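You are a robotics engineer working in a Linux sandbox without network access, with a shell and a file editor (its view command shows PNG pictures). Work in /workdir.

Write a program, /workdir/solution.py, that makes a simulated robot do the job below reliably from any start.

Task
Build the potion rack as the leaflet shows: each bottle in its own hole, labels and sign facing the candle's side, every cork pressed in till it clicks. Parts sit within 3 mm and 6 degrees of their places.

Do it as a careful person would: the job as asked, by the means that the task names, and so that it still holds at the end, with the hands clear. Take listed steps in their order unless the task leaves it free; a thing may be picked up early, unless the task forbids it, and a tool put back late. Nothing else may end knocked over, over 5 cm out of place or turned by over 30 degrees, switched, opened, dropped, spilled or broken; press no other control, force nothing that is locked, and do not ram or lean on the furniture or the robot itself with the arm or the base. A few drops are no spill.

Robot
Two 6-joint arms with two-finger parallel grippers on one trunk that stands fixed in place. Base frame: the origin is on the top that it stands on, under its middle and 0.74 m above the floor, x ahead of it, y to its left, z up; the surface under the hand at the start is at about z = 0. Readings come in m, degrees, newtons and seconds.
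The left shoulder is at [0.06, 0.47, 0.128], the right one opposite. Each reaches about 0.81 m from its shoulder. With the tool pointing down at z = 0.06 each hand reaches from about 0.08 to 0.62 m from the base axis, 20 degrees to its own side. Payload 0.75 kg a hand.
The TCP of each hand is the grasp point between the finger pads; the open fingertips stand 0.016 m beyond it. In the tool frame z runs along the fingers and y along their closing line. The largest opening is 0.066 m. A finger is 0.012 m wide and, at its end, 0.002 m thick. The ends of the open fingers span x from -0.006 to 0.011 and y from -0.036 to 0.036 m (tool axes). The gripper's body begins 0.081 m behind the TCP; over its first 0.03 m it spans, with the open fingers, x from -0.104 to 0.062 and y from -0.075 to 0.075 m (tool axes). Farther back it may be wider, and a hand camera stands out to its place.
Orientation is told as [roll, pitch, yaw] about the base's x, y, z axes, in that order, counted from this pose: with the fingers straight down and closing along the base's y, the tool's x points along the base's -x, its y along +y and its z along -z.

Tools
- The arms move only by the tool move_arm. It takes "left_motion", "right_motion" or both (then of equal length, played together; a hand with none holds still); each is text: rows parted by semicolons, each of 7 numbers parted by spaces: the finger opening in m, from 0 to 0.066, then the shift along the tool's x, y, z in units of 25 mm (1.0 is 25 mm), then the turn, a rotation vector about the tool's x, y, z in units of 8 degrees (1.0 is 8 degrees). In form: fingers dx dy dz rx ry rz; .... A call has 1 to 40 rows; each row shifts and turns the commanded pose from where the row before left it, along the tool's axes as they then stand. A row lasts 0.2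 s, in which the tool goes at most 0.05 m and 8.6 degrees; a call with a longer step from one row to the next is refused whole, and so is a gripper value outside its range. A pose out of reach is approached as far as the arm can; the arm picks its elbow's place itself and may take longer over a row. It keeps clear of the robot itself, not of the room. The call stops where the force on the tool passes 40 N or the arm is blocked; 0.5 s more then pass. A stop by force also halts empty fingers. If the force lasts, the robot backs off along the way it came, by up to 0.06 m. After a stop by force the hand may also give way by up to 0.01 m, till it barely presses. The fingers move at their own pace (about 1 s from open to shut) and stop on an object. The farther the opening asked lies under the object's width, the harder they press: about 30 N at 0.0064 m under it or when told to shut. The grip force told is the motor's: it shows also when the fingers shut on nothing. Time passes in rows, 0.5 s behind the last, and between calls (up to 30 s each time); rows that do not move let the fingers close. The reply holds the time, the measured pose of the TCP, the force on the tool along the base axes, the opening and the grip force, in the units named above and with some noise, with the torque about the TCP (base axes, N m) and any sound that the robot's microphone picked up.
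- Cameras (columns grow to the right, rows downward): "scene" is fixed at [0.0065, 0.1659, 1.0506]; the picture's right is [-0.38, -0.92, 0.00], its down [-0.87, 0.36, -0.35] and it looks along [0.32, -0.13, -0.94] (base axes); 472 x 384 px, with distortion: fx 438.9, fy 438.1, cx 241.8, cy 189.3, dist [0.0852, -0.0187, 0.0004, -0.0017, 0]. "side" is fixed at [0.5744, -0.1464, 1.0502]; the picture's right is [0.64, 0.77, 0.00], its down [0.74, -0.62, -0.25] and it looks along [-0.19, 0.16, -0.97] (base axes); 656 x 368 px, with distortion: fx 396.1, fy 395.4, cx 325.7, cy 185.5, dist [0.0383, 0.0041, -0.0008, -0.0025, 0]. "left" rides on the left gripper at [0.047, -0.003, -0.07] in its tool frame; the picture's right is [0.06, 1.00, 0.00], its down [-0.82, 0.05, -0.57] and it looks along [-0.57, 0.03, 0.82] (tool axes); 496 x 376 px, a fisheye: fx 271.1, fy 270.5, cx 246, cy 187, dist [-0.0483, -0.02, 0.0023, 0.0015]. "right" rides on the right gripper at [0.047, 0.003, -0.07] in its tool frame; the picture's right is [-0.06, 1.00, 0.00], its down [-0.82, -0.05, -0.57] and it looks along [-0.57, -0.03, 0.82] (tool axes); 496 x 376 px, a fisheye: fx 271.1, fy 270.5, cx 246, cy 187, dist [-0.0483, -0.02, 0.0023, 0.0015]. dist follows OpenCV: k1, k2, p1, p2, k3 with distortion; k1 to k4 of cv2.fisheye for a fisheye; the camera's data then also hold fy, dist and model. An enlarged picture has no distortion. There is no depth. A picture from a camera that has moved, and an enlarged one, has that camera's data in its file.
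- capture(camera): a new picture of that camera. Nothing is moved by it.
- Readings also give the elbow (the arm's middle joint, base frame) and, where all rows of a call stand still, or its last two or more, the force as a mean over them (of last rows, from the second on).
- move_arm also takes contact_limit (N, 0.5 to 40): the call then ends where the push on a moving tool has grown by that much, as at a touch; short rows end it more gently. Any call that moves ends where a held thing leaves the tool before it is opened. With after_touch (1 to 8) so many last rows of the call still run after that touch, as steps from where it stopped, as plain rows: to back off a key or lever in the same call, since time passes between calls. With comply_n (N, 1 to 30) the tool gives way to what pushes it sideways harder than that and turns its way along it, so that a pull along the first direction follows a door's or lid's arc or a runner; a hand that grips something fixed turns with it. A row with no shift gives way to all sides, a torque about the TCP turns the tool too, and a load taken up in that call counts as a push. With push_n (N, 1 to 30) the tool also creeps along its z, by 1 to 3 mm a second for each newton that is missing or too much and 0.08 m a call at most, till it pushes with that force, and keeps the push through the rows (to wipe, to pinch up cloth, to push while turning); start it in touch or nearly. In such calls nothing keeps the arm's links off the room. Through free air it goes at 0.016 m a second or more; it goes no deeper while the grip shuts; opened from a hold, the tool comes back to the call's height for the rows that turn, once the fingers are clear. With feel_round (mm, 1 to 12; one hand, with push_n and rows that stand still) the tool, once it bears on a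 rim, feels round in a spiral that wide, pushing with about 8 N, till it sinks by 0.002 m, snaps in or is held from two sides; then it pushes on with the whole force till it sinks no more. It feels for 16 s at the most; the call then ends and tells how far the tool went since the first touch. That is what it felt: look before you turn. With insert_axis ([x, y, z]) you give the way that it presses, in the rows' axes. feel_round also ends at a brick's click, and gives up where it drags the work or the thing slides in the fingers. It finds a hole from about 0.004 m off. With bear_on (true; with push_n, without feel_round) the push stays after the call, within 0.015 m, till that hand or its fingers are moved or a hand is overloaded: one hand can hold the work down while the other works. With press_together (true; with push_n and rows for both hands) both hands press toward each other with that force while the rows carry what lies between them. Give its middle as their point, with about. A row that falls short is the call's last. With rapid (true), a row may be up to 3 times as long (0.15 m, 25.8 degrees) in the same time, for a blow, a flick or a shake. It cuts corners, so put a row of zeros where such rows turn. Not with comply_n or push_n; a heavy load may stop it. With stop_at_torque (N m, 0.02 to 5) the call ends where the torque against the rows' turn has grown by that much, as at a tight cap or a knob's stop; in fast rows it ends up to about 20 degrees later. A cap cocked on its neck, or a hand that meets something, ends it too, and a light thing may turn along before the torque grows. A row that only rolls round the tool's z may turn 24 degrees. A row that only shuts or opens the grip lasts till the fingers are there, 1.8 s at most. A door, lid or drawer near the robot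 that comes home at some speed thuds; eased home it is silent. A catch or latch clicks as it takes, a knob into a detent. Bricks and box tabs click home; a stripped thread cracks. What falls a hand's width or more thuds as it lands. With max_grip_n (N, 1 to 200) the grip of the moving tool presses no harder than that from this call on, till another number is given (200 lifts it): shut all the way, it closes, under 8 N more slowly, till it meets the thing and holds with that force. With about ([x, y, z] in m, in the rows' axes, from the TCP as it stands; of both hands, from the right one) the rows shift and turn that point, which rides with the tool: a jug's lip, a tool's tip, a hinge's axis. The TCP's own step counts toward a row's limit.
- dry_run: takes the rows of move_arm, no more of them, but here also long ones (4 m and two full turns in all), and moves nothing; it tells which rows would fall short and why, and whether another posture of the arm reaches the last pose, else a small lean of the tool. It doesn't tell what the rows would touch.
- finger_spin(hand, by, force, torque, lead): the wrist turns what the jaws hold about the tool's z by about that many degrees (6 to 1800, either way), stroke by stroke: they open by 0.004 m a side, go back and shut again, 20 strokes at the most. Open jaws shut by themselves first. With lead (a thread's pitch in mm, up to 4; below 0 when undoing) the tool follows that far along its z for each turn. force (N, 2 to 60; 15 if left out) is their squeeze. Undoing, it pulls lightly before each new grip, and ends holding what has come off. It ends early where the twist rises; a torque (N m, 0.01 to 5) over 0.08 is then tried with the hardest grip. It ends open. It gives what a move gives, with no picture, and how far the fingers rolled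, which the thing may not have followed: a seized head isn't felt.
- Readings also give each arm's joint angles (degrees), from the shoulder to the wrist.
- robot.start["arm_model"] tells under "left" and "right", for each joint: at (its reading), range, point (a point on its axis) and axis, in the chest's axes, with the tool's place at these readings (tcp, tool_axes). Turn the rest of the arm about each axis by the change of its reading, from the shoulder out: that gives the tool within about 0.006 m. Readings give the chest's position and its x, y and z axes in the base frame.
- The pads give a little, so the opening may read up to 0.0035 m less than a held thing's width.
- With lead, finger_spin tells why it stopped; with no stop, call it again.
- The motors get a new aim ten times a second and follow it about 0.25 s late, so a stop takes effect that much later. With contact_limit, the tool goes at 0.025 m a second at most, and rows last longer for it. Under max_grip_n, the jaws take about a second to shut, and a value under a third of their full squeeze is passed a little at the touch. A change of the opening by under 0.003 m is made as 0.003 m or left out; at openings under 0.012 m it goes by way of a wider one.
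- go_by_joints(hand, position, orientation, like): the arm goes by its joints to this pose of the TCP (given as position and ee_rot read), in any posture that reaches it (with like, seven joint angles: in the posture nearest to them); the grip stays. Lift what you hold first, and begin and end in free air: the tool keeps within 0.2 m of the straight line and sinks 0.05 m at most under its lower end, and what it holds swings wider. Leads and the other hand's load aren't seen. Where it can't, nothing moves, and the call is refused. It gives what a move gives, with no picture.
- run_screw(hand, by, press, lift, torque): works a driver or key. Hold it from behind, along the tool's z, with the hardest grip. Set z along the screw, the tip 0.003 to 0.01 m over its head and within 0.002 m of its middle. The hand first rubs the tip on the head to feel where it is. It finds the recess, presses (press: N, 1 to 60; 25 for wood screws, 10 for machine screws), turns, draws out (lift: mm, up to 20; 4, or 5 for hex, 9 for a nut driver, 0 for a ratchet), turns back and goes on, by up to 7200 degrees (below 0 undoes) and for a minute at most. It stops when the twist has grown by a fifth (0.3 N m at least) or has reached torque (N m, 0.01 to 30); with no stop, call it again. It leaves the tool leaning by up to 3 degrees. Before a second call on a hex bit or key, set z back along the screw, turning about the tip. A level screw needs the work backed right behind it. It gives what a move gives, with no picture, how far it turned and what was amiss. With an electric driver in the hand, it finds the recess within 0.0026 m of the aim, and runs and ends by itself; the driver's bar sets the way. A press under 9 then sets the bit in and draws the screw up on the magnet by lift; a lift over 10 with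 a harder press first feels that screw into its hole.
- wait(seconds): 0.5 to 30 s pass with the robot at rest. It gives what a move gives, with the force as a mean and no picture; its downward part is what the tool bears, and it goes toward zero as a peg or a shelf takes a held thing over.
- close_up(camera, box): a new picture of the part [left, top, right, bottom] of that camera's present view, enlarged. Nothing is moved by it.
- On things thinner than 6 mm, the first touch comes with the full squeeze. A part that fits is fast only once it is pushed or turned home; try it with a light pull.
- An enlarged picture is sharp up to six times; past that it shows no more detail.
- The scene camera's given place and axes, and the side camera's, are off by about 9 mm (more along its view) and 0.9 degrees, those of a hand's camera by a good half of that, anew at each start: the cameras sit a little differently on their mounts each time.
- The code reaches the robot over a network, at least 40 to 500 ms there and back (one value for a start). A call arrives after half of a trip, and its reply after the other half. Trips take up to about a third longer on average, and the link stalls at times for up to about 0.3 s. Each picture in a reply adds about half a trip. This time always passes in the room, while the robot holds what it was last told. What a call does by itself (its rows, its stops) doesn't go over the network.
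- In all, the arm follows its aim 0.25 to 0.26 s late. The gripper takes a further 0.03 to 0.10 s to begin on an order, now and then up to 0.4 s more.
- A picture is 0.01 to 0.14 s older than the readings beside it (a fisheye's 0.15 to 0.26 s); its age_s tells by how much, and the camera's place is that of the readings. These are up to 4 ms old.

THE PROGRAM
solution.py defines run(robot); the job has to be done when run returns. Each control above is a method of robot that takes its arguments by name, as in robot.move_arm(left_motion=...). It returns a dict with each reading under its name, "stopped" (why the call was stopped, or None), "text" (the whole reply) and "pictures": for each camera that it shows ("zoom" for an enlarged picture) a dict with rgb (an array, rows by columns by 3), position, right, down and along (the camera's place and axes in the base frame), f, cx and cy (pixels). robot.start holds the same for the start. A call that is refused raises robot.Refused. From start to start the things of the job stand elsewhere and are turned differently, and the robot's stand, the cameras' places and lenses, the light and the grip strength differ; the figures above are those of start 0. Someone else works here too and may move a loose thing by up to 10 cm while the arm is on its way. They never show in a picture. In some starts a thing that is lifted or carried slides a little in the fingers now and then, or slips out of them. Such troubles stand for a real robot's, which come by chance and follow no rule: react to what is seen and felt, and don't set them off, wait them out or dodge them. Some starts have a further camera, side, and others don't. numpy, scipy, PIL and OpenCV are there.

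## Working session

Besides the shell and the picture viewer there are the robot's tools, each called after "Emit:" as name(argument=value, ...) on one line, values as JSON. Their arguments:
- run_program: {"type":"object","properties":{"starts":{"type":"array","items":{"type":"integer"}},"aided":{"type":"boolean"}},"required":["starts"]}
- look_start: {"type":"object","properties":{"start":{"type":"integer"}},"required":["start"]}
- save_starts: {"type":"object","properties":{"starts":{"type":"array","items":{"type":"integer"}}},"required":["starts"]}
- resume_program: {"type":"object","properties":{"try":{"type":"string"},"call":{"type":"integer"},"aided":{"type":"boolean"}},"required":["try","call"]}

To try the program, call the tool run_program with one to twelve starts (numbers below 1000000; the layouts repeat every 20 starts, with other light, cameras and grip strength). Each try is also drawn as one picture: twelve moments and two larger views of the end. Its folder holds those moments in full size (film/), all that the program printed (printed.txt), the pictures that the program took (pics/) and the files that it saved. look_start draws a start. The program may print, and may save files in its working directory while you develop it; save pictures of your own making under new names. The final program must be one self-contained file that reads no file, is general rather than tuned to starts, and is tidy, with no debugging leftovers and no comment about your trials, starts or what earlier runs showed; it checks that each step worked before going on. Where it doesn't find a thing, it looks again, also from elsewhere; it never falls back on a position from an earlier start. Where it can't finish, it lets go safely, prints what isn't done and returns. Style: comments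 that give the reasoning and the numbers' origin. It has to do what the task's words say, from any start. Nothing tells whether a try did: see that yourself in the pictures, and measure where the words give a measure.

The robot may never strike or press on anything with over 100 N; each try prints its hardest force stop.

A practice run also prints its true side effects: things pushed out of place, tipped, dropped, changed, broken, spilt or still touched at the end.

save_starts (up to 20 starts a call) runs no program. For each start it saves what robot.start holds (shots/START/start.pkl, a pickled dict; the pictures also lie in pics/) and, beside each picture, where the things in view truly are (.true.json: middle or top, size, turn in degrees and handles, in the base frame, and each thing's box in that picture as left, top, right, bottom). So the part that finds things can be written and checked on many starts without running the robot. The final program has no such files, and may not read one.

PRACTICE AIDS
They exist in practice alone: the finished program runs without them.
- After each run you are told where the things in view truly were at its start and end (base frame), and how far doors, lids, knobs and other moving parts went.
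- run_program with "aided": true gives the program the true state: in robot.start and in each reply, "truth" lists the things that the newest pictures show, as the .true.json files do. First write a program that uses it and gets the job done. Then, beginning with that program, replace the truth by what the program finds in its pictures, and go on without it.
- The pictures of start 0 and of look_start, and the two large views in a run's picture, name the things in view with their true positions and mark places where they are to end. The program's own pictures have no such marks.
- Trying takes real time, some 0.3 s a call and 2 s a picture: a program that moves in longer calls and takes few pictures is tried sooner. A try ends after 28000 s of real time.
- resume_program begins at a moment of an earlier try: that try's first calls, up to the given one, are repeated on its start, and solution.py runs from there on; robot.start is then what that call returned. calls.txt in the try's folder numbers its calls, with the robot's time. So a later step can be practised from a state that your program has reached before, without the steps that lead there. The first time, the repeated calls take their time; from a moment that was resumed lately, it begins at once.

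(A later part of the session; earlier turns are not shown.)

Emit:
run_program(starts=[0,1,2,3,4,5,6,8,9,10], aided=true)

```text
start 0: the program ran to its end; ended at 1413 s after 951 calls; force stops 0; side effects: none; picture: runs/055_start0/film.png
truly, at the start (base frame, m): rack end middle [0.46, 0.275, 0.069], turned -90.0 degrees; rack end middle [0.46, -0.305, 0.069], turned -90.0 degrees; holed shelf middle [0.237, -0.015, 0.018], turned -90.0 degrees; potion bottle middle [0.574, 0.299, 0.033], turned -45.0 degrees; potion bottle middle [0.211, -0.394, 0.033], turned -139.0 degrees; potion bottle middle [0.264, 0.26, 0.041], turned 153.0 degrees; potion bottle middle [0.486, -0.163, 0.041], turned -86.0 degrees; potions sign middle [0.47, -0.015, 0.027], turned -90.0 degrees; resin candle middle [0.563, -0.291, 0.03], turned 22.0 degrees; cork stopper middle [0.171, -0.088, 0.01], turned 13.0 degrees; cork stopper middle [0.219, -0.275, 0.018], turned 14.0 degrees; cork stopper middle [0.374, 0.2, 0.018], turned 121.0 degrees; cork stopper middle [0.305, -0.228, 0.018], turned 58.0 degrees; potion rack plinth middle [0.335, -0.015, 0.015], turned -90.0 degrees; potion project board middle [0.355, -0.015, 0.008], turned -90.0 degrees; potion leaflet middle [0.616, -0.015, 0.133], turned -90.0 degrees
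truly, at the end (base frame, m): rack end middle [0.347, 0.081, 0.074], turned -90.0 degrees; rack end middle [0.347, -0.113, 0.074], turned -90.0 degrees; holed shelf middle [0.347, -0.016, 0.041], turned -90.0 degrees; potion bottle middle [0.347, 0.053, 0.054], turned -90.0 degrees; potion bottle middle [0.347, 0.007, 0.054], turned -88.0 degrees; potion bottle middle [0.347, -0.039, 0.054], turned -89.0 degrees; potion bottle middle [0.347, -0.085, 0.054], turned -90.0 degrees; potions sign middle [0.347, -0.016, 0.132], turned -90.0 degrees; resin candle middle [0.306, -0.077, 0.042], turned 46.0 degrees; cork stopper middle [0.347, 0.007, 0.089], turned -105.0 degrees; cork stopper middle [0.347, -0.085, 0.089], turned 6.0 degrees; cork stopper middle [0.347, 0.053, 0.089], turned 18.0 degrees; cork stopper middle [0.347, -0.039, 0.089], turned 15.0 degrees; purple t-shirt middle [0.333, 0.479, 0.032], its own corners (two of the hem, then the upper outer ends) [[0.254, 0.475, 0.001], [0.326, 0.483, 0.001], [0.382, 0.381, 0.001], [0.278, 0.556, 0.001]], the middle of its top edge [0.417, 0.457, 0.005], 20% lying open; cotton napkin middle [0.354, -0.488, 0.023], its own corners [[0.36, -0.498, 0.001], [0.314, -0.585, 0.001], [0.379, -0.514, 0.001], [0.401, -0.366, 0.001]], 21% lying open; potion rack plinth middle [0.335, -0.015, 0.015], turned -90.0 degrees
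VERDICT ok 951 67

start 1: the program ran to its end; ended at 2474 s after 1684 calls; force stops 18, the hardest at 46 N; side effects: none; picture: runs/055_start1/film.png
truly, at the start (base frame, m): rack end middle [0.46, 0.275, 0.069], turned -90.0 degrees; rack end middle [0.46, -0.305, 0.069], turned -90.0 degrees; holed shelf middle [0.237, -0.015, 0.018], turned -90.0 degrees; potion bottle middle [0.599, 0.247, 0.033], turned 117.0 degrees; potion bottle middle [0.357, -0.336, 0.041], turned 55.0 degrees; potion bottle middle [0.471, 0.232, 0.041], turned -99.0 degrees; potion bottle middle [0.109, -0.123, 0.033], turned -124.0 degrees; potions sign middle [0.47, -0.015, 0.027], turned -90.0 degrees; resin candle middle [0.46, -0.378, 0.008], turned -180.0 degrees; cork stopper middle [0.166, -0.018, 0.01], turned -148.0 degrees; cork stopper middle [0.454, -0.268, 0.018], turned -97.0 degrees; cork stopper middle [0.285, 0.156, 0.018], turned -116.0 degrees; cork stopper middle [0.437, -0.094, 0.018], turned 68.0 degrees; potion rack plinth middle [0.335, -0.015, 0.015], turned -90.0 degrees; potion project board middle [0.355, -0.015, 0.008], turned -90.0 degrees; purple t-shirt middle [0.333, 0.479, 0.032], its own corners (two of the hem, then the upper outer ends) [[0.254, 0.475, 0.001], [0.326, 0.483, 0.001], [0.382, 0.381, 0.001], [0.278, 0.556, 0.001]], the middle of its top edge [0.417, 0.457, 0.005], 20% lying open
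truly, at the end (base frame, m): rack end middle [0.352, 0.087, 0.076], turned -89.0 degrees; rack end middle [0.359, -0.107, 0.078], turned -89.0 degrees; holed shelf middle [0.353, -0.013, 0.049], turned -89.0 degrees; potion bottle middle [0.351, 0.056, 0.054], turned -89.0 degrees; potion bottle middle [0.352, 0.01, 0.054], turned -89.0 degrees; potion bottle middle [0.353, -0.035, 0.054], turned -89.0 degrees; potion bottle middle [0.354, -0.081, 0.054], turned -89.0 degrees; potions sign middle [0.363, -0.005, 0.135], turned -87.0 degrees; resin candle middle [0.307, -0.077, 0.042], turned -18.0 degrees; cork stopper middle [0.352, 0.01, 0.089], turned -178.0 degrees; cork stopper middle [0.354, -0.081, 0.089], turned -70.0 degrees; cork stopper middle [0.351, 0.056, 0.089], turned 169.0 degrees; cork stopper middle [0.353, -0.035, 0.089], turned 77.0 degrees; purple t-shirt middle [0.333, 0.479, 0.032], its own corners (two of the hem, then the upper outer ends) [[0.254, 0.475, 0.001], [0.326, 0.483, 0.001], [0.382, 0.381, 0.001], [0.278, 0.556, 0.001]], the middle of its top edge [0.417, 0.457, 0.005], 20% lying open; cotton napkin middle [0.354, -0.488, 0.023], its own corners [[0.36, -0.498, 0.001], [0.314, -0.585, 0.001], [0.379, -0.514, 0.001], [0.401, -0.366, 0.001]], 21% lying open; potion rack plinth middle [0.336, -0.016, 0.015], turned -90.0 degrees
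  FAIL cork of the purple bottle 1035 the cork of the purple bottle jams
  FAIL cork of the purple bottle 1116 the cork of the purple bottle jams
  FAIL candle 1569 the rack is not to be seen
  FAIL candle 1610 the candle jams
VERDICT BAD 1684 90

start 2: the program ran to its end; ended at 1802 s after 1205 calls; force stops 0; side effects: none; picture: runs/055_start2/film.png
truly, at the start (base frame, m): rack end middle [0.41, 0.225, 0.069], turned -90.0 degrees; rack end middle [0.41, -0.355, 0.069], turned -90.0 degrees; holed shelf middle [0.187, -0.065, 0.018], turned -90.0 degrees; potion bottle middle [0.545, 0.264, 0.033], turned 115.0 degrees; potion bottle middle [0.277, -0.384, 0.041], turned -90.0 degrees; potion bottle middle [0.407, 0.13, 0.041], turned -55.0 degrees; potion bottle middle [0.092, -0.14, 0.033], turned -40.0 degrees; potions sign middle [0.42, -0.065, 0.027], turned -90.0 degrees; resin candle middle [0.343, -0.345, 0.038], turned -7.0 degrees; cork stopper middle [0.205, 0.262, 0.018], turned -107.0 degrees; cork stopper middle [0.444, -0.321, 0.018], turned 57.0 degrees; cork stopper middle [0.255, 0.087, 0.018], turned 158.0 degrees; cork stopper middle [0.353, -0.188, 0.018], turned -80.0 degrees; potion rack plinth middle [0.285, -0.065, 0.015], turned -90.0 degrees; potion project board middle [0.305, -0.065, 0.008], turned -90.0 degrees; potion leaflet middle [0.566, -0.065, 0.133], turned -90.0 degrees
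truly, at the end (base frame, m): rack end middle [0.296, 0.03, 0.074], turned -90.0 degrees; rack end middle [0.296, -0.164, 0.074], turned -90.0 degrees; holed shelf middle [0.296, -0.067, 0.041], turned -90.0 degrees; potion bottle middle [0.296, 0.002, 0.054], turned -90.0 degrees; potion bottle middle [0.296, -0.044, 0.054], turned -90.0 degrees; potion bottle middle [0.295, -0.09, 0.054], turned -90.0 degrees; potion bottle middle [0.295, -0.136, 0.054], turned -90.0 degrees; potions sign middle [0.296, -0.068, 0.132], turned -90.0 degrees; resin candle middle [0.256, -0.128, 0.042], turned -34.0 degrees; cork stopper middle [0.296, 0.002, 0.089], turned 44.0 degrees; cork stopper middle [0.295, -0.136, 0.089], turned -92.0 degrees; cork stopper middle [0.296, -0.044, 0.089], turned 142.0 degrees; cork stopper middle [0.295, -0.09, 0.089], turned -170.0 degrees; purple t-shirt middle [0.283, 0.429, 0.032], its own corners (two of the hem, then the upper outer ends) [[0.204, 0.425, 0.001], [0.276, 0.433, 0.001], [0.332, 0.331, 0.001], [0.228, 0.506, 0.001]], the middle of its top edge [0.367, 0.407, 0.005], 20% lying open; cotton napkin middle [0.304, -0.538, 0.023], its own corners [[0.31, -0.548, 0.001], [0.264, -0.635, 0.001], [0.329, -0.564, 0.001], [0.351, -0.416, 0.001]], 21% lying open; potion rack plinth middle [0.284, -0.065, 0.015], turned -90.0 degrees
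  FAIL green bottle 363 the fingers missed the green bottle
  FAIL sign 895 the sign does not sit in its place
  FAIL sign 968 the sign does not sit in its place
  FAIL sign 1037 the sign does not sit in its place
  FAIL sign 1110 the sign does not sit in its place
VERDICT BAD 1205 90

start 3: the program ran to its end; ended at 963 s after 607 calls; force stops 0; side effects: po poison is still touched; picture: runs/055_start3/film.png
truly, at the start (base frame, m): rack end middle [0.46, 0.275, 0.069], turned -90.0 degrees; rack end middle [0.46, -0.305, 0.069], turned -90.0 degrees; holed shelf middle [0.237, -0.015, 0.018], turned -90.0 degrees; potion bottle middle [0.591, 0.251, 0.033], turned 141.0 degrees; potion bottle middle [0.316, -0.231, 0.041], turned -61.0 degrees; potion bottle middle [0.58, 0.322, 0.033], turned 30.0 degrees; potion bottle middle [0.512, -0.405, 0.033], turned -102.0 degrees; potions sign middle [0.47, -0.015, 0.027], turned -90.0 degrees; resin candle middle [0.469, -0.185, 0.038], turned 45.0 degrees; cork stopper middle [0.421, 0.191, 0.018], turned -19.0 degrees; cork stopper middle [0.394, -0.287, 0.018], turned -171.0 degrees; cork stopper middle [0.105, 0.049, 0.01], turned -32.0 degrees; cork stopper middle [0.421, -0.083, 0.018], turned -57.0 degrees; potion rack plinth middle [0.335, -0.015, 0.015], turned -90.0 degrees; potion project board middle [0.355, -0.015, 0.008], turned -90.0 degrees; purple t-shirt middle [0.333, 0.479, 0.032], its own corners (two of the hem, then the upper outer ends) [[0.254, 0.475, 0.001], [0.326, 0.483, 0.001], [0.382, 0.381, 0.001], [0.278, 0.556, 0.001]], the middle of its top edge [0.417, 0.457, 0.005], 20% lying open
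truly, at the end (base frame, m): rack end middle [0.338, -0.086, 0.08], turned -88.0 degrees; rack end middle [0.342, -0.271, 0.069], turned -88.0 degrees; holed shelf middle [0.34, -0.174, 0.043], turned -88.0 degrees; potion bottle middle [0.275, 0.37, 0.225], turned 180.0 degrees; potion bottle middle [0.27, -0.373, 0.019], turned 123.0 degrees; potion bottle middle [0.58, 0.322, 0.033], turned 30.0 degrees; potion bottle middle [0.512, -0.405, 0.033], turned -102.0 degrees; potions sign middle [0.47, -0.018, 0.027], turned -90.0 degrees; resin candle middle [0.469, -0.189, 0.038], turned 45.0 degrees; cork stopper middle [0.421, 0.187, 0.018], turned -19.0 degrees; cork stopper middle [0.394, -0.291, 0.018], turned -171.0 degrees; cork stopper middle [0.105, 0.049, 0.01], turned -32.0 degrees; cork stopper middle [0.421, -0.086, 0.018], turned -57.0 degrees; purple t-shirt middle [0.333, 0.479, 0.032], its own corners (two of the hem, then the upper outer ends) [[0.254, 0.475, 0.001], [0.326, 0.483, 0.001], [0.382, 0.381, 0.001], [0.278, 0.556, 0.001]], the middle of its top edge [0.417, 0.457, 0.005], 20% lying open; cotton napkin middle [0.354, -0.488, 0.023], its own corners [[0.36, -0.498, 0.001], [0.314, -0.585, 0.001], [0.379, -0.514, 0.001], [0.401, -0.366, 0.001]], 21% lying open; potion rack plinth middle [0.335, -0.02, 0.015], turned -90.0 degrees
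  FAIL green bottle 401 the rack is not to be seen
  FAIL green bottle 415 the green bottle is not where it was
  FAIL green bottle 473 the rack is not to be seen
  FAIL green bottle 480 the rack is not to be seen
  FAIL green bottle 511 the rack is not to be seen
  FAIL green bottle 518 the rack is not to be seen
  FAIL green bottle 554 the rack is not to be seen
  FAIL green bottle 561 the rack is not to be seen
  FAIL green bottle 593 the rack is not to be seen
  FAIL green bottle 600 the rack is not to be seen
Stopped: the green bottle could not be set in its place
Not done: green bottle, purple bottle, red bottle, blue bottle, cork of the green bottle, cork of the purple bottle, cork of the red bottle, cork of the blue bottle, sign, candle
VERDICT BAD 607 55

start 4: the program ran to its end; ended at 1348 s after 930 calls; force stops 0; side effects: none; picture: runs/055_start4/film.png
truly, at the start (base frame, m): rack end middle [0.46, 0.225, 0.069], turned -90.0 degrees; rack end middle [0.46, -0.355, 0.069], turned -90.0 degrees; holed shelf middle [0.237, -0.065, 0.018], turned -90.0 degrees; potion bottle middle [0.236, 0.254, 0.041], turned -106.0 degrees; potion bottle middle [0.295, -0.388, 0.041], turned -84.0 degrees; potion bottle middle [0.314, 0.29, 0.036], turned 29.0 degrees; potion bottle middle [0.231, -0.435, 0.015], turned -136.0 degrees; potions sign middle [0.47, -0.065, 0.027], turned -90.0 degrees; resin candle middle [0.339, -0.305, 0.038], turned 24.0 degrees; cork stopper middle [0.419, 0.298, 0.01], turned 130.0 degrees; cork stopper middle [0.398, -0.366, 0.018], turned 96.0 degrees; cork stopper middle [0.572, 0.226, 0.01], turned 41.0 degrees; cork stopper middle [0.334, -0.223, 0.018], turned -139.0 degrees; potion rack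 plinth middle [0.335, -0.065, 0.015], turned -90.0 degrees; potion project board middle [0.355, -0.065, 0.008], turned -90.0 degrees; potion leaflet middle [0.616, -0.065, 0.133], turned -90.0 degrees
truly, at the end (base frame, m): rack end middle [0.347, 0.032, 0.074], turned -90.0 degrees; rack end middle [0.347, -0.162, 0.074], turned -90.0 degrees; holed shelf middle [0.346, -0.065, 0.041], turned -90.0 degrees; potion bottle middle [0.347, 0.005, 0.054], turned -90.0 degrees; potion bottle middle [0.346, -0.041, 0.054], turned -90.0 degrees; potion bottle middle [0.346, -0.088, 0.054], turned -90.0 degrees; potion bottle middle [0.346, -0.134, 0.054], turned -90.0 degrees; potions sign middle [0.347, -0.065, 0.132], turned -90.0 degrees; resin candle middle [0.305, -0.127, 0.042], turned -84.0 degrees; cork stopper middle [0.347, 0.005, 0.089], turned 102.0 degrees; cork stopper middle [0.346, -0.134, 0.089], turned 110.0 degrees; cork stopper middle [0.346, -0.041, 0.089], turned 10.0 degrees; cork stopper middle [0.346, -0.088, 0.089], turned 134.0 degrees; purple t-shirt middle [0.333, 0.43, 0.032], its own corners (two of the hem, then the upper outer ends) [[0.254, 0.425, 0.001], [0.326, 0.433, 0.001], [0.382, 0.331, 0.001], [0.278, 0.506, 0.001]], the middle of its top edge [0.417, 0.407, 0.005], 20% lying open; cotton napkin middle [0.354, -0.538, 0.023], its own corners [[0.36, -0.548, 0.001], [0.314, -0.634, 0.001], [0.379, -0.564, 0.001], [0.401, -0.416, 0.001]], 21% lying open; potion rack plinth middle [0.334, -0.065, 0.015], turned -90.0 degrees
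VERDICT ok 930 81

start 5: the program ran to its end; ended at 1733 s after 1073 calls; force stops 0; side effects: none; picture: runs/055_start5/film.png
truly, at the start (base frame, m): rack end middle [0.46, 0.275, 0.069], turned -90.0 degrees; rack end middle [0.46, -0.305, 0.069], turned -90.0 degrees; holed shelf middle [0.237, -0.015, 0.018], turned -90.0 degrees; potion bottle middle [0.489, 0.204, 0.041], turned -100.0 degrees; potion bottle middle [0.155, -0.353, 0.015], turned 108.0 degrees; potion bottle middle [0.276, 0.282, 0.041], turned -104.0 degrees; potion bottle middle [0.414, -0.147, 0.041], turned 101.0 degrees; potions sign middle [0.47, -0.015, 0.027], turned -90.0 degrees; resin candle middle [0.405, -0.27, 0.038], turned -135.0 degrees; cork stopper middle [0.149, -0.09, 0.01], turned 67.0 degrees; cork stopper middle [0.577, -0.267, 0.01], turned 175.0 degrees; cork stopper middle [0.512, 0.309, 0.018], turned 172.0 degrees; cork stopper middle [0.519, -0.262, 0.018], turned -136.0 degrees; potion rack plinth middle [0.335, -0.015, 0.015], turned -90.0 degrees; potion project board middle [0.355, -0.015, 0.008], turned -90.0 degrees; potion leaflet middle [0.616, -0.015, 0.133], turned -90.0 degrees
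truly, at the end (base frame, m): rack end middle [0.347, 0.082, 0.074], turned -90.0 degrees; rack end middle [0.347, -0.112, 0.074], turned -90.0 degrees; holed shelf middle [0.346, -0.015, 0.041], turned -90.0 degrees; potion bottle middle [0.346, 0.053, 0.054], turned -90.0 degrees; potion bottle middle [0.346, 0.007, 0.054], turned -90.0 degrees; potion bottle middle [0.346, -0.039, 0.054], turned -90.0 degrees; potion bottle middle [0.346, -0.085, 0.054], turned -90.0 degrees; potions sign middle [0.346, -0.015, 0.132], turned -90.0 degrees; resin candle middle [0.306, -0.077, 0.042], turned -178.0 degrees; cork stopper middle [0.346, 0.007, 0.089], turned 12.0 degrees; cork stopper middle [0.346, -0.085, 0.089], turned -138.0 degrees; cork stopper middle [0.346, 0.053, 0.089], turned 144.0 degrees; cork stopper middle [0.346, -0.039, 0.089], turned -107.0 degrees; purple t-shirt middle [0.333, 0.479, 0.032], its own corners (two of the hem, then the upper outer ends) [[0.254, 0.475, 0.001], [0.326, 0.483, 0.001], [0.382, 0.381, 0.001], [0.278, 0.556, 0.001]], the middle of its top edge [0.417, 0.457, 0.005], 20% lying open; cotton napkin middle [0.354, -0.488, 0.023], its own corners [[0.36, -0.498, 0.001], [0.314, -0.584, 0.001], [0.379, -0.514, 0.001], [0.401, -0.366, 0.001]], 21% lying open; potion rack plinth middle [0.335, -0.015, 0.015], turned -90.0 degrees
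  FAIL purple bottle 439 the fingers missed the purple bottle
  FAIL purple bottle 449 the fingers missed the purple bottle
  FAIL purple bottle 459 the fingers missed the purple bottle
  FAIL purple bottle 469 the fingers missed the purple bottle
  FAIL cork of the blue bottle 848 the fingers missed the cork of the blue bottle
VERDICT ok 1073 83

start 6: the program ran to its end; ended at 1371 s after 993 calls; force stops 0; side effects: none; picture: runs/055_start6/film.png
truly, at the start (base frame, m): rack end middle [0.46, 0.275, 0.069], turned -90.0 degrees; rack end middle [0.46, -0.305, 0.069], turned -90.0 degrees; holed shelf middle [0.237, -0.015, 0.018], turned -90.0 degrees; potion bottle middle [0.144, 0.225, 0.015], turned 75.0 degrees; potion bottle middle [0.587, -0.27, 0.033], turned 95.0 degrees; potion bottle middle [0.495, 0.233, 0.041], turned -139.0 degrees; potion bottle middle [0.258, -0.31, 0.041], turned 91.0 degrees; potions sign middle [0.47, -0.015, 0.027], turned -90.0 degrees; resin candle middle [0.553, -0.368, 0.03], turned 77.0 degrees; cork stopper middle [0.352, 0.24, 0.018], turned 25.0 degrees; cork stopper middle [0.423, -0.163, 0.018], turned -66.0 degrees; cork stopper middle [0.402, 0.234, 0.018], turned 116.0 degrees; cork stopper middle [0.268, -0.148, 0.018], turned 73.0 degrees; potion rack plinth middle [0.335, -0.015, 0.015], turned -90.0 degrees; potion project board middle [0.355, -0.015, 0.008], turned -90.0 degrees; potion leaflet middle [0.616, -0.015, 0.133], turned -90.0 degrees
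truly, at the end (base frame, m): rack end middle [0.346, 0.082, 0.074], turned -90.0 degrees; rack end middle [0.346, -0.112, 0.074], turned -90.0 degrees; holed shelf middle [0.346, -0.015, 0.041], turned -90.0 degrees; potion bottle middle [0.345, 0.054, 0.054], turned -90.0 degrees; potion bottle middle [0.345, 0.008, 0.054], turned -91.0 degrees; potion bottle middle [0.345, -0.038, 0.054], turned -180.0 degrees; potion bottle middle [0.346, -0.083, 0.054], turned -90.0 degrees; potions sign middle [0.346, -0.014, 0.132], turned -90.0 degrees; resin candle middle [0.306, -0.077, 0.042], turned 75.0 degrees; cork stopper middle [0.345, 0.054, 0.089], turned -68.0 degrees; cork stopper middle [0.346, -0.083, 0.089], turned -168.0 degrees; cork stopper middle [0.345, 0.008, 0.089], turned 79.0 degrees; cork stopper middle [0.345, -0.038, 0.089], turned -91.0 degrees; purple t-shirt middle [0.333, 0.479, 0.032], its own corners (two of the hem, then the upper outer ends) [[0.254, 0.475, 0.001], [0.326, 0.483, 0.001], [0.382, 0.381, 0.001], [0.278, 0.556, 0.001]], the middle of its top edge [0.417, 0.457, 0.005], 20% lying open; cotton napkin middle [0.354, -0.488, 0.023], its own corners [[0.36, -0.498, 0.001], [0.314, -0.585, 0.001], [0.379, -0.514, 0.001], [0.401, -0.366, 0.001]], 21% lying open; potion rack plinth middle [0.334, -0.015, 0.015], turned -90.0 degrees
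  FAIL purple bottle 506 the fingers missed the purple bottle
  FAIL purple bottle 516 the fingers missed the purple bottle
VERDICT BAD 993 69

start 8: the program ran to its end; ended at 1783 s after 1276 calls; force stops 1, the hardest at 40 N; side effects: po toxic is still touched; picture: runs/055_start8/film.png
truly, at the start (base frame, m): rack end middle [0.46, 0.275, 0.069], turned -90.0 degrees; rack end middle [0.46, -0.305, 0.069], turned -90.0 degrees; holed shelf middle [0.237, -0.015, 0.018], turned -90.0 degrees; potion bottle middle [0.131, 0.251, 0.015], turned -8.0 degrees; potion bottle middle [0.244, -0.264, 0.041], turned -46.0 degrees; potion bottle middle [0.244, 0.147, 0.041], turned -79.0 degrees; potion bottle middle [0.351, -0.165, 0.041], turned 22.0 degrees; potions sign middle [0.47, -0.015, 0.027], turned -90.0 degrees; resin candle middle [0.194, -0.209, 0.038], turned -150.0 degrees; cork stopper middle [0.286, 0.375, 0.01], turned 28.0 degrees; cork stopper middle [0.307, -0.314, 0.018], turned -132.0 degrees; cork stopper middle [0.273, 0.252, 0.018], turned -153.0 degrees; cork stopper middle [0.484, -0.215, 0.018], turned -32.0 degrees; potion rack plinth middle [0.335, -0.015, 0.015], turned -90.0 degrees; potion project board middle [0.355, -0.015, 0.008], turned -90.0 degrees; potion leaflet middle [0.616, -0.015, 0.133], turned -90.0 degrees
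truly, at the end (base frame, m): rack end middle [0.349, 0.097, 0.082], turned -90.0 degrees; rack end middle [0.344, -0.146, 0.022], turned 90.0 degrees; holed shelf middle [0.289, -0.1, 0.021], turned -90.0 degrees; potion bottle middle [0.347, 0.064, 0.054], turned -90.0 degrees; potion bottle middle [0.347, 0.022, 0.054], turned -90.0 degrees; potion bottle middle [0.346, -0.022, 0.054], turned -91.0 degrees; potion bottle middle [0.279, -0.371, 0.222], turned 1.0 degrees; potions sign middle [0.47, -0.015, 0.027], turned -90.0 degrees; resin candle middle [0.194, -0.209, 0.038], turned -150.0 degrees; cork stopper middle [0.286, 0.375, 0.01], turned 28.0 degrees; cork stopper middle [0.307, -0.314, 0.018], turned -132.0 degrees; cork stopper middle [0.273, 0.252, 0.018], turned -153.0 degrees; cork stopper middle [0.484, -0.215, 0.018], turned -32.0 degrees; purple t-shirt middle [0.333, 0.479, 0.032], its own corners (two of the hem, then the upper outer ends) [[0.254, 0.475, 0.001], [0.326, 0.483, 0.001], [0.382, 0.381, 0.001], [0.278, 0.556, 0.001]], the middle of its top edge [0.417, 0.457, 0.005], 20% lying open; cotton napkin middle [0.354, -0.488, 0.023], its own corners [[0.36, -0.498, 0.001], [0.314, -0.585, 0.001], [0.379, -0.514, 0.001], [0.401, -0.366, 0.001]], 21% lying open; potion rack plinth middle [0.336, -0.015, 0.015], turned -90.0 degrees
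  FAIL green bottle 598 the green bottle does not go in
  FAIL green bottle 755 the green bottle does not go in
  FAIL blue bottle 967 the rack is not to be seen
  FAIL blue bottle 1003 the blue bottle is not where it was
  FAIL blue bottle 1027 the rack is not to be seen
  FAIL blue bottle 1073 the rack is not to be seen
  FAIL blue bottle 1080 the rack is not to be seen
  FAIL blue bottle 1112 the blue bottle is not where it was
  FAIL blue bottle 1167 the blue bottle is not where it was
  FAIL blue bottle 1224 the rack is not to be seen
  FAIL blue bottle 1231 the rack is not to be seen
  FAIL blue bottle 1262 the rack is not to be seen
  FAIL blue bottle 1269 the rack is not to be seen
Stopped: the blue bottle could not be set in its place
Not done: blue bottle, cork of the green bottle, cork of the purple bottle, cork of the red bottle, cork of the blue bottle, sign, candle
VERDICT BAD 1276 85

start 9: the program ran to its end; ended at 1383 s after 999 calls; force stops 4, the hardest at 58 N; side effects: po cork0 is still touched; po arsenic is still touched; picture: runs/055_start9/film.png
truly, at the start (base frame, m): rack end middle [0.41, 0.225, 0.069], turned -90.0 degrees; rack end middle [0.41, -0.355, 0.069], turned -90.0 degrees; holed shelf middle [0.187, -0.065, 0.018], turned -90.0 degrees; potion bottle middle [0.222, 0.12, 0.041], turned -90.0 degrees; potion bottle middle [0.331, -0.297, 0.041], turned -108.0 degrees; potion bottle middle [0.169, 0.121, 0.041], turned -37.0 degrees; potion bottle middle [0.096, -0.126, 0.033], turned 92.0 degrees; potions sign middle [0.42, -0.065, 0.027], turned -90.0 degrees; resin candle middle [0.402, -0.223, 0.038], turned 100.0 degrees; cork stopper middle [0.356, 0.239, 0.018], turned 136.0 degrees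; cork stopper middle [0.313, -0.216, 0.018], turned -97.0 degrees; cork stopper middle [0.492, 0.304, 0.01], turned -16.0 degrees; cork stopper middle [0.346, -0.246, 0.018], turned 178.0 degrees; potion rack plinth middle [0.285, -0.065, 0.015], turned -90.0 degrees; potion project board middle [0.305, -0.065, 0.008], turned -90.0 degrees; potion leaflet middle [0.566, -0.065, 0.133], turned -90.0 degrees
truly, at the end (base frame, m): rack end middle [0.296, 0.031, 0.074], turned -90.0 degrees; rack end middle [0.297, -0.163, 0.074], turned -90.0 degrees; holed shelf middle [0.297, -0.066, 0.041], turned -90.0 degrees; potion bottle middle [0.296, 0.003, 0.054], turned -90.0 degrees; potion bottle middle [0.247, 0.368, 0.232], turned -95.0 degrees; potion bottle middle [0.296, -0.089, 0.054], turned -90.0 degrees; potion bottle middle [0.297, -0.135, 0.054], turned -90.0 degrees; potions sign middle [0.42, -0.065, 0.027], turned -90.0 degrees; resin candle middle [0.402, -0.223, 0.038], turned 100.0 degrees; cork stopper middle [0.282, 0.368, 0.238], turned 101.0 degrees; cork stopper middle [0.313, -0.216, 0.018], turned -97.0 degrees; cork stopper middle [0.296, 0.003, 0.089], turned -117.0 degrees; cork stopper middle [0.346, -0.246, 0.018], turned 178.0 degrees; purple t-shirt middle [0.283, 0.429, 0.032], its own corners (two of the hem, then the upper outer ends) [[0.204, 0.425, 0.001], [0.276, 0.433, 0.001], [0.332, 0.331, 0.001], [0.228, 0.506, 0.001]], the middle of its top edge [0.367, 0.407, 0.005], 20% lying open; cotton napkin middle [0.304, -0.538, 0.023], its own corners [[0.31, -0.548, 0.001], [0.264, -0.635, 0.001], [0.329, -0.564, 0.001], [0.351, -0.416, 0.001]], 21% lying open; potion rack plinth middle [0.285, -0.066, 0.015], turned -90.0 degrees
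  FAIL shelf 369 the shelf does not go in
  FAIL cork of the green bottle 669 the cork of the green bottle is not where it was
  FAIL cork of the purple bottle 954 the cork of the purple bottle does not go in
  FAIL cork of the purple bottle 960 stopped in row 5 (left hand): the force on the tool passed its limit at 45 N (the readings are from 
  FAIL cork of the purple bottle 966 stopped in row 4 (left hand): the force on the tool passed its limit at 47 N (the readings are from 
  FAIL cork of the purple bottle 972 stopped in row 4 (left hand): the force on the tool passed its limit at 58 N (the readings are from 
  FAIL cork of the purple bottle 974 no hand can bring the cork of the purple bottle to its place
  FAIL cork of the purple bottle 976 no hand can bring the cork of the purple bottle to its place
  FAIL cork of the purple bottle 978 no hand can bring the cork of the purple bottle to its place
  FAIL cork of the purple bottle 980 no hand can bring the cork of the purple bottle to its place
  FAIL cork of the purple bottle 982 no hand can bring the cork of the purple bottle to its place
  FAIL cork of the purple bottle 984 no hand can bring the cork of the purple bottle to its place
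  FAIL cork of the purple bottle 986 no hand can bring the cork of the purple bottle to its place
  FAIL cork of the purple bottle 988 no hand can bring the cork of the purple bottle to its place
  FAIL cork of the purple bottle 990 no hand can bring the cork of the purple bottle to its place
  FAIL cork of the purple bottle 992 no hand can bring the cork of the purple bottle to its place
Stopped: the cork of the purple bottle could not be set in its place
Not done: cork of the purple bottle, cork of the red bottle, cork of the blue bottle, sign, candle
VERDICT BAD 999 79

start 10: the program ran to its end; ended at 973 s after 669 calls; force stops 0; side effects: none; picture: runs/055_start10/film.png
truly, at the start (base frame, m): rack end middle [0.46, 0.225, 0.069], turned -90.0 degrees; rack end middle [0.46, -0.355, 0.069], turned -90.0 degrees; holed shelf middle [0.237, -0.065, 0.018], turned -90.0 degrees; potion bottle middle [0.296, 0.201, 0.041], turned -64.0 degrees; potion bottle middle [0.448, -0.207, 0.041], turned -95.0 degrees; potion bottle middle [0.124, 0.034, 0.033], turned -78.0 degrees; potion bottle middle [0.384, -0.262, 0.041], turned -156.0 degrees; potions sign middle [0.47, -0.065, 0.027], turned -90.0 degrees; resin candle middle [0.343, -0.31, 0.038], turned 15.0 degrees; cork stopper middle [0.411, 0.11, 0.018], turned 31.0 degrees; cork stopper middle [0.389, -0.355, 0.018], turned 5.0 degrees; cork stopper middle [0.195, 0.113, 0.018], turned 99.0 degrees; cork stopper middle [0.17, -0.173, 0.01], turned -154.0 degrees; potion rack plinth middle [0.335, -0.065, 0.015], turned -90.0 degrees; potion project board middle [0.355, -0.065, 0.008], turned -90.0 degrees; potion leaflet middle [0.616, -0.065, 0.133], turned -90.0 degrees
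truly, at the end (base frame, m): rack end middle [0.35, -0.051, 0.08], turned -91.0 degrees; rack end middle [0.348, -0.243, 0.068], turned -91.0 degrees; holed shelf middle [0.349, -0.138, 0.043], turned -91.0 degrees; potion bottle middle [0.28, 0.145, 0.041], turned -89.0 degrees; potion bottle middle [0.448, -0.207, 0.041], turned -95.0 degrees; potion bottle middle [0.124, 0.034, 0.033], turned -78.0 degrees; potion bottle middle [0.385, -0.264, 0.041], turned -153.0 degrees; potions sign middle [0.47, -0.065, 0.027], turned -90.0 degrees; resin candle middle [0.343, -0.31, 0.038], turned 15.0 degrees; cork stopper middle [0.411, 0.11, 0.018], turned 31.0 degrees; cork stopper middle [0.389, -0.355, 0.018], turned 5.0 degrees; cork stopper middle [0.195, 0.113, 0.018], turned 99.0 degrees; cork stopper middle [0.17, -0.173, 0.01], turned -154.0 degrees; purple t-shirt middle [0.333, 0.429, 0.032], its own corners (two of the hem, then the upper outer ends) [[0.254, 0.425, 0.001], [0.326, 0.433, 0.001], [0.382, 0.331, 0.001], [0.278, 0.506, 0.001]], the middle of its top edge [0.417, 0.407, 0.005], 20% lying open; cotton napkin middle [0.354, -0.538, 0.023], its own corners [[0.36, -0.548, 0.001], [0.314, -0.634, 0.001], [0.379, -0.564, 0.001], [0.401, -0.416, 0.001]], 21% lying open; potion rack plinth middle [0.335, -0.066, 0.015], turned -90.0 degrees
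  FAIL shelf 353 the shelf does not go in
  FAIL green bottle 416 the rack is not to be seen
  FAIL green bottle 423 the rack is not to be seen
  FAIL green bottle 440 the green bottle is not where it was
  FAIL green bottle 495 the rack is not to be seen
  FAIL green bottle 535 the rack is not to be seen
  FAIL green bottle 552 the rack is not to be seen
  FAIL green bottle 598 the rack is not to be seen
  FAIL green bottle 611 the rack is not to be seen
  FAIL green bottle 641 the rack is not to be seen
  FAIL green bottle 648 the rack is not to be seen
Stopped: the green bottle could not be set in its place
Not done: green bottle, purple bottle, red bottle, blue bottle, cork of the green bottle, cork of the purple bottle, cork of the red bottle, cork of the blue bottle, sign, candle
VERDICT BAD 669 57
```

```bash
cd /workdir; for d in runs/055_*; do echo "== $d"; grep -E "FAIL|CRASH|VERDICT|Stopped|Not done|STOP|heard: [^s]" $d/log.txt | cut -c1-150 | head -24; done
```

```text
== runs/055_start0
VERDICT ok 951 67
== runs/055_start1
  FAIL cork of the purple bottle 1035 the cork of the purple bottle jams
  FAIL cork of the purple bottle 1116 the cork of the purple bottle jams
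   [1490] STOP stopped in row 1 (right hand): the force on the tool passed its limit at 41 N (the readings are from after the stop); the commanded pos
   [1494] STOP stopped in row 1 (right hand): the force on the tool passed its limit at 42 N (the readings are from after the stop); the commanded pos
   [1498] STOP stopped in row 1 (right hand): the force on the tool passed its limit at 43 N (the readings are from after the stop); the commanded pos
   [1502] STOP stopped in row 1 (right hand): the force on the tool passed its limit at 41 N (the readings are from after the stop); the commanded pos
   [1506] STOP stopped in row 1 (right hand): the force on the tool passed its limit at 40 N (the readings are from after the stop); the commanded pos
   [1510] STOP stopped in row 1 (right hand): the force on the tool passed its limit at 42 N (the readings are from after the stop); the commanded pos
   [1515] STOP stopped in row 1 (right hand): the force on the tool passed its limit at 44 N (the readings are from after the stop); the commanded pos
   [1519] STOP stopped in row 1 (right hand): the force on the tool passed its limit at 40 N (the readings are from after the stop); the commanded pos
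   [1523] STOP stopped in row 1 (right hand): the force on the tool passed its limit at 43 N (the readings are from after the stop); the commanded pos
   [1527] STOP stopped in row 1 (right hand): the force on the tool passed its limit at 40 N (the readings are from after the stop); the commanded pos
   [1531] STOP stopped in row 1 (right hand): the force on the tool passed its limit at 45 N (the readings are from after the stop); the commanded pos
   [1535] STOP stopped in row 1 (right hand): the force on the tool passed its limit at 45 N (the readings are from after the stop); the commanded pos
   [1541] STOP stopped in row 1 (right hand): the force on the tool passed its limit at 42 N (the readings are from after the stop); the commanded pos
   [1545] STOP stopped in row 1 (right hand): the force on the tool passed its limit at 40 N (the readings are from after the stop); the commanded pos
   [1549] STOP stopped in row 1 (right hand): the force on the tool passed its limit at 41 N (the readings are from after the stop); the commanded pos
   [1553] STOP stopped in row 1 (right hand): the force on the tool passed its limit at 42 N (the readings are from after the stop); the commanded pos
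   [1557] STOP stopped in row 1 (right hand): the force on the tool passed its limit at 46 N (the readings are from after the stop); the commanded pos
   [1561] STOP stopped in row 1 (right hand): the force on the tool passed its limit at 41 N (the readings are from after the stop); the commanded pos
  FAIL candle 1569 the rack is not to be seen
  FAIL candle 1610 the candle jams
VERDICT BAD 1684 90
== runs/055_start10
  FAIL shelf 353 the shelf does not go in
  FAIL green bottle 416 the rack is not to be seen
  FAIL green bottle 423 the rack is not to be seen
  FAIL green bottle 440 the green bottle is not where it was
  FAIL green bottle 495 the rack is not to be seen
  FAIL green bottle 535 the rack is not to be seen
  FAIL green bottle 552 the rack is not to be seen
  FAIL green bottle 598 the rack is not to be seen
  FAIL green bottle 611 the rack is not to be seen
  FAIL green bottle 641 the rack is not to be seen
  FAIL green bottle 648 the rack is not to be seen
Stopped: the green bottle could not be set in its place
Not done: green bottle, purple bottle, red bottle, blue bottle, cork of the green bottle, cork of the purple bottle, cork of the red bottle, cork of t
VERDICT BAD 669 57
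== runs/055_start2
  FAIL green bottle 363 the fingers missed the green bottle
  FAIL sign 895 the sign does not sit in its place
  FAIL sign 968 the sign does not sit in its place
  FAIL sign 1037 the sign does not sit in its place
  FAIL sign 1110 the sign does not sit in its place
VERDICT BAD 1205 90
== runs/055_start3
   [368] ['heard: thud']
  FAIL green bottle 401 the rack is not to be seen
  FAIL green bottle 415 the green bottle is not where it was
  FAIL green bottle 473 the rack is not to be seen
  FAIL green bottle 480 the rack is not to be seen
  FAIL green bottle 511 the rack is not to be seen
  FAIL green bottle 518 the rack is not to be seen
  FAIL green bottle 554 the rack is not to be seen
  FAIL green bottle 561 the rack is not to be seen
  FAIL green bottle 593 the rack is not to be seen
  FAIL green bottle 600 the rack is not to be seen
Stopped: the green bottle could not be set in its place
Not done: green bottle, purple bottle, red bottle, blue bottle, cork of the green bottle, cork of the purple bottle, cork of the red bottle, cork of t
VERDICT BAD 607 55
== runs/055_start4
VERDICT ok 930 81
== runs/055_start5
  FAIL purple bottle 439 the fingers missed the purple bottle
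  FAIL purple bottle 449 the fingers missed the purple bottle
  FAIL purple bottle 459 the fingers missed the purple bottle
  FAIL purple bottle 469 the fingers missed the purple bottle
  FAIL cork of the blue bottle 848 the fingers missed the cork of the blue bottle
VERDICT ok 1073 83
== runs/055_start6
  FAIL purple bottle 506 the fingers missed the purple bottle
  FAIL purple bottle 516 the fingers missed the purple bottle
VERDICT BAD 993 69
== runs/055_start8
  FAIL green bottle 598 the green bottle does not go in
  FAIL green bottle 755 the green bottle does not go in
  FAIL blue bottle 967 the rack is not to be seen
   [988] STOP stopped in row 1 (right hand): the force on the tool passed its limit at 40 N (the readings are from after the stop); the commanded pose
  FAIL blue bottle 1003 the blue bottle is not where it was
  FAIL blue bottle 1027 the rack is not to be seen
  FAIL blue bottle 1073 the rack is not to be seen
  FAIL blue bottle 1080 the rack is not to be seen
  FAIL blue bottle 1112 the blue bottle is not where it was
  FAIL blue bottle 1167 the blue bottle is not where it was
  FAIL blue bottle 1224 the rack is not to be seen
  FAIL blue bottle 1231 the rack is not to be seen
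  FAIL blue bottle 1262 the rack is not to be seen
  FAIL blue bottle 1269 the rack is not to be seen
Stopped: the blue bottle could not be set in its place
Not done: blue bottle, cork of the green bottle, cork of the purple bottle, cork of the red bottle, cork of the blue bottle, sign, candle
VERDICT BAD 1276 85
== runs/055_start9
  FAIL shelf 369 the shelf does not go in
  FAIL cork of the green bottle 669 the cork of the green bottle is not where it was
   [899] STOP stopped in row 1 (left hand): the force on the tool passed its limit at 45 N (the readings are from after the stop); the commanded pose 
  FAIL cork of the purple bottle 954 the cork of the purple bottle does not go in
   [960] STOP stopped in row 5 (left hand): the force on the tool passed its limit at 45 N (the readings are from after the stop); the commanded pose 
  FAIL cork of the purple bottle 960 stopped in row 5 (left hand): the force on the tool passed its limit at 45 N (the readings are from 
   [966] STOP stopped in row 4 (left hand): the force on the tool passed its limit at 47 N (the readings are from after the stop); the commanded pose 
  FAIL cork of the purple bottle 966 stopped in row 4 (left hand): the force on the tool passed its limit at 47 N (the readings are from 
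   [972] STOP stopped in row 4 (left hand): the force on the tool passed its limit at 58 N (the readings are from after the stop); the commanded pose 
  FAIL cork of the purple bottle 972 stopped in row 4 (left hand): the force on the tool passed its limit at 58 N (the readings are from 
  FAIL cork of the purple bottle 974 no hand can bring the cork of the purple bottle to its place
  FAIL cork of the purple bottle 976 no hand can bring the cork of the purple bottle to its place
  FAIL cork of the purple bottle 978 no hand can bring the cork of the purple bottle to its place
  FAIL cork of the purple bottle 980 no hand can bring the cork of the purple bottle to its place
  FAIL cork of the purple bottle 982 no hand can bring the cork of the purple bottle to its place
  FAIL cork of the purple bottle 984 no hand can bring the cork of the purple bottle to its place
  FAIL cork of the purple bottle 986 no hand can bring the cork of the purple bottle to its place
  FAIL cork of the purple bottle 988 no hand can bring the cork of the purple bottle to its place
  FAIL cork of the purple bottle 990 no hand can bring the cork of the purple bottle to its place
  FAIL cork of the purple bottle 992 no hand can bring the cork of the purple bottle to its place
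Stopped: the cork of the purple bottle could not be set in its place
Not done: cork of the purple bottle, cork of the red bottle, cork of the blue bottle, sign, candle
VERDICT BAD 999 79
```

```bash
cd /workdir && for s in 3 10; do echo == $s; awk '/^plan shelf/{f=1} f{print} /CHECKPOINT shelf/{exit}' runs/055_start$s/log.txt | cut -c1-210; done
```

```text
== 3
plan shelf 5.83 [('right', [-0.0, -10.0], 1.3, 1.5, [355.0, -16.0, 39.0], 0)]
   pre shelf 0.82 0.77 475 [-0.   -0.08 -0.01  0.47 -0.06 -0.03]
   at grasp [-0.03 -0.09  0.22 -1.9  -1.02  0.67] 3 [ 0.07 -0.08 -0.06  0.46  0.77 -0.11]
   hold shelf 0.88 0.85 [ 0.1   0.15  0.04  0.11 -0.12 -0.23] 0.0137
plan shelf 4.5 [('right', [0.0, -10.0], 0.0, 1.5, [355.0, -16.0, 39.0], 0)]
   rack right 1.0 [ 0.02 -0.05 -0.09 -0.16  0.    0.47]
   hold shelf 0.94 0.88 [ 0.19  0.   -0.01  0.04 -0.16 -0.1 ] 0.0137
   host right end 0.74 [-0.04  0.   -0.01]
   host left end 0.79 [0.01 0.06 0.02]
      lined 10      sink [0.3 0.1 2.4] [ 0.5 -0.4 -1.8] [ 0.9  0.  -5. ] [0.1 0.9 2.7]
   hold shelf 0.92 0.87 [ 0.23 -0.   -0.1  -0.26 -0.15 -0.11] 0.0137
   in [-0.42  0.05 -0.19  1.   -0.07 -5.75]
   down [-0.54 -0.16  0.11 -0.62  0.47  0.01] [ 0.4 -1.2  7.1]
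   down 0 [-0.54 -0.16  0.11 -0.62  0.47  0.01] [ 0.4 -1.2  7.1]
   rack right 0.91 [-0.03 -0.03  0.05 -0.51 -0.3   0.22]
   CHECK shelf 0.93 0.91 [-0.04 -0.03 -0.03] [-0.4  0.3  0. ]
CHECKPOINT shelf call 340
== 10
plan shelf 3.52 [('right', [180.0, 0.0], 0.1, 0.4, [350.0, -66.0, 39.0], 0)]
   pre shelf 0.72 0.68 468 [ 0.01 -0.07 -0.   -0.07  0.01 -0.18]
   at grasp [-0.04  0.04  0.15 -0.17 -2.   -0.53] 3 [-0.05 -0.06  0.05 -0.23  0.58 -0.83]
   hold shelf 0.97 0.92 [ 0.02  0.13  0.49 -0.11 -0.11 -0.09] 0.0137
plan shelf 3.39 [('right', [-180.0, -0.0], 0.0, 0.4, [350.0, -66.0, 39.0], 0)]
   rack right 0.96 [-0.01  0.06  0.16 -0.11  0.43 -0.28]
   hold shelf 0.93 0.91 [-0.03 -0.01  0.42 -0.07 -0.03 -0.13] 0.0137
   host right end 0.77 [ 0.14  0.32 -0.01]
   host left end 0.85 [ 0.17 -0.38 -0.01]
      lined 0      sink [0.1 0.  3.4] [-0.4 -0.   0.1] [-0.4 -0.1 -0.1] [-0.4  0.1 -3.9] [-0.3  0.1 -6.8] [ 0.5 -0.7  3.3]
   hold shelf 0.81 0.73 [ 4.43  0.08 -0.02  0.24 -0.85 -0.77] 0.0137
   in [ 3.91  0.7   0.47 -0.25  0.84 -6.52]
   rack right 0.98 [ 0.02  0.03  0.17 -0.25  0.37 -0.12]
   hold shelf 0.42 0.39 [ 0.77  0.88 -1.05 -1.17  0.25  4.2 ] 0.0137
   host right end 0.79 [ 0.12  0.39 -0.01]
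   host left end 0.82 [ 0.15 -0.37 -0.01]
      lined 10      sink [0.3 0.2 2.5] [0.9 0.9 1.3] [ 1.2  1.4 -0.4] [ 0.7  0.6 -4.3] [ 0.8  0.7 -4.3] [ 1.   1.9 -4.3] [-1.5 -0.8  9.1]
      wriggle
      sink [ 1.2  3.  -4.6] [ 0.9 -0.1  8.2]
   hold shelf 0.92 0.87 [ 0.74 -1.26 -0.19  1.09 -0.15 -4.57] 0.0137
   in [ 0.07  1.6  -1.33  2.24  3.45 -0.05]
   rack right 0.98 [-0.01  0.11  0.21 -0.07  0.45  0.22]
   hold shelf 0.93 0.88 [ 1.02  0.01 -0.1   0.07 -0.22  0.67] 0.0137
   host right end 0.8 [ 0.15  0.48 -0.02]
   host left end 0.84 [ 0.08 -0.3  -0.01]
      lined 9      sink [0.5 0.  1.9] [0.5 0.4 2.3] [ 0.3  0.7 -0.5] [ 0.9  1.5 -0.6] [ 0.9  1.6 -0.7] [ 0.8  1.8 -1. ] [-4.6 -6.4  6.4]
      wriggle
      sink [ 0.9  2.8 -1.1] [ 1.1  3.2 -1.2] [-0.7 -0.3 12.1]
      wriggle
      sink [ 1.   4.5 -1.1] [ 0.3  1.2 14. ]
      wriggle
      sink [ 1.   4.1 -1.1] [-0.3  0.  12.5]
      wriggle
      sink [ 1.2  5.2 -1.9] [ 1.1  5.  -2. ] [ 2.4  4.6 17.1]
      wriggle
      sink [ 1.4  4.4 -3. ] [-1.3  2.4 13.2]
      lined 4      sink [-0.3  0.1  1.9] [-0.2  0.3 -1.9] [-0.1  0.5 -4.9] [-2.7 -5.  -0.9]
   hold shelf 0.93 0.87 [ 1.04 -0.15 -0.01 -0.19 -0.1  -2.67] 0.0137
   in [-0.46  0.48  0.29 -0.22 -0.05 -2.32]
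  FAIL shelf 353 the shelf does not go in
plan shelf 3.51 [('right', [180.0, 0.0], 0.0, 0.5, [350.0, -66.0, 39.0], 0)]
   rack right 0.97 [-0.04  0.11  0.2  -0.01  0.63  0.21]
   hold shelf 0.93 0.89 [ 1.11 -0.05 -0.03  0.12 -0.29 -0.19] 0.0137
   host right end 0.8 [ 0.15  0.39 -0.03]
   host left end 0.83 [ 0.06 -0.22 -0.  ]
      lined 8      sink [0.2 0.1 3. ] [0.8 0.9 1.7] [0.9 1.3 0.2] [0.8 1.3 0. ] [0.9 1.4 0.1] [-3.1 -4.8  7.7]
      lined 4      sink [-0.2  0.   1.5] [ 0.3  0.7 -1.7] [ 0.6  0.9 -4.5] [-3.7 -5.  -1.1]
   hold shelf 0.93 0.87 [ 0.91  0.01  0.12 -0.19 -0.16  0.25] 0.0137
   in [-0.51  0.52  0.19  0.56  0.23 -4.85]
   down [ 0.01  0.25  0.35 -0.26  0.27 -0.02] [0.2 1.4 2.5]
   down 0 [ 0.01  0.25  0.35 -0.26  0.27 -0.02] [0.2 1.4 2.5]
   rack right 0.71 [ 0.05 -0.07  0.18 -0.07  0.26  0.27]
   CHECK shelf 0.96 0.9 [-0.03  0.08  0.11] [ 0.2  0.8 -0.1]
CHECKPOINT shelf call 401
```

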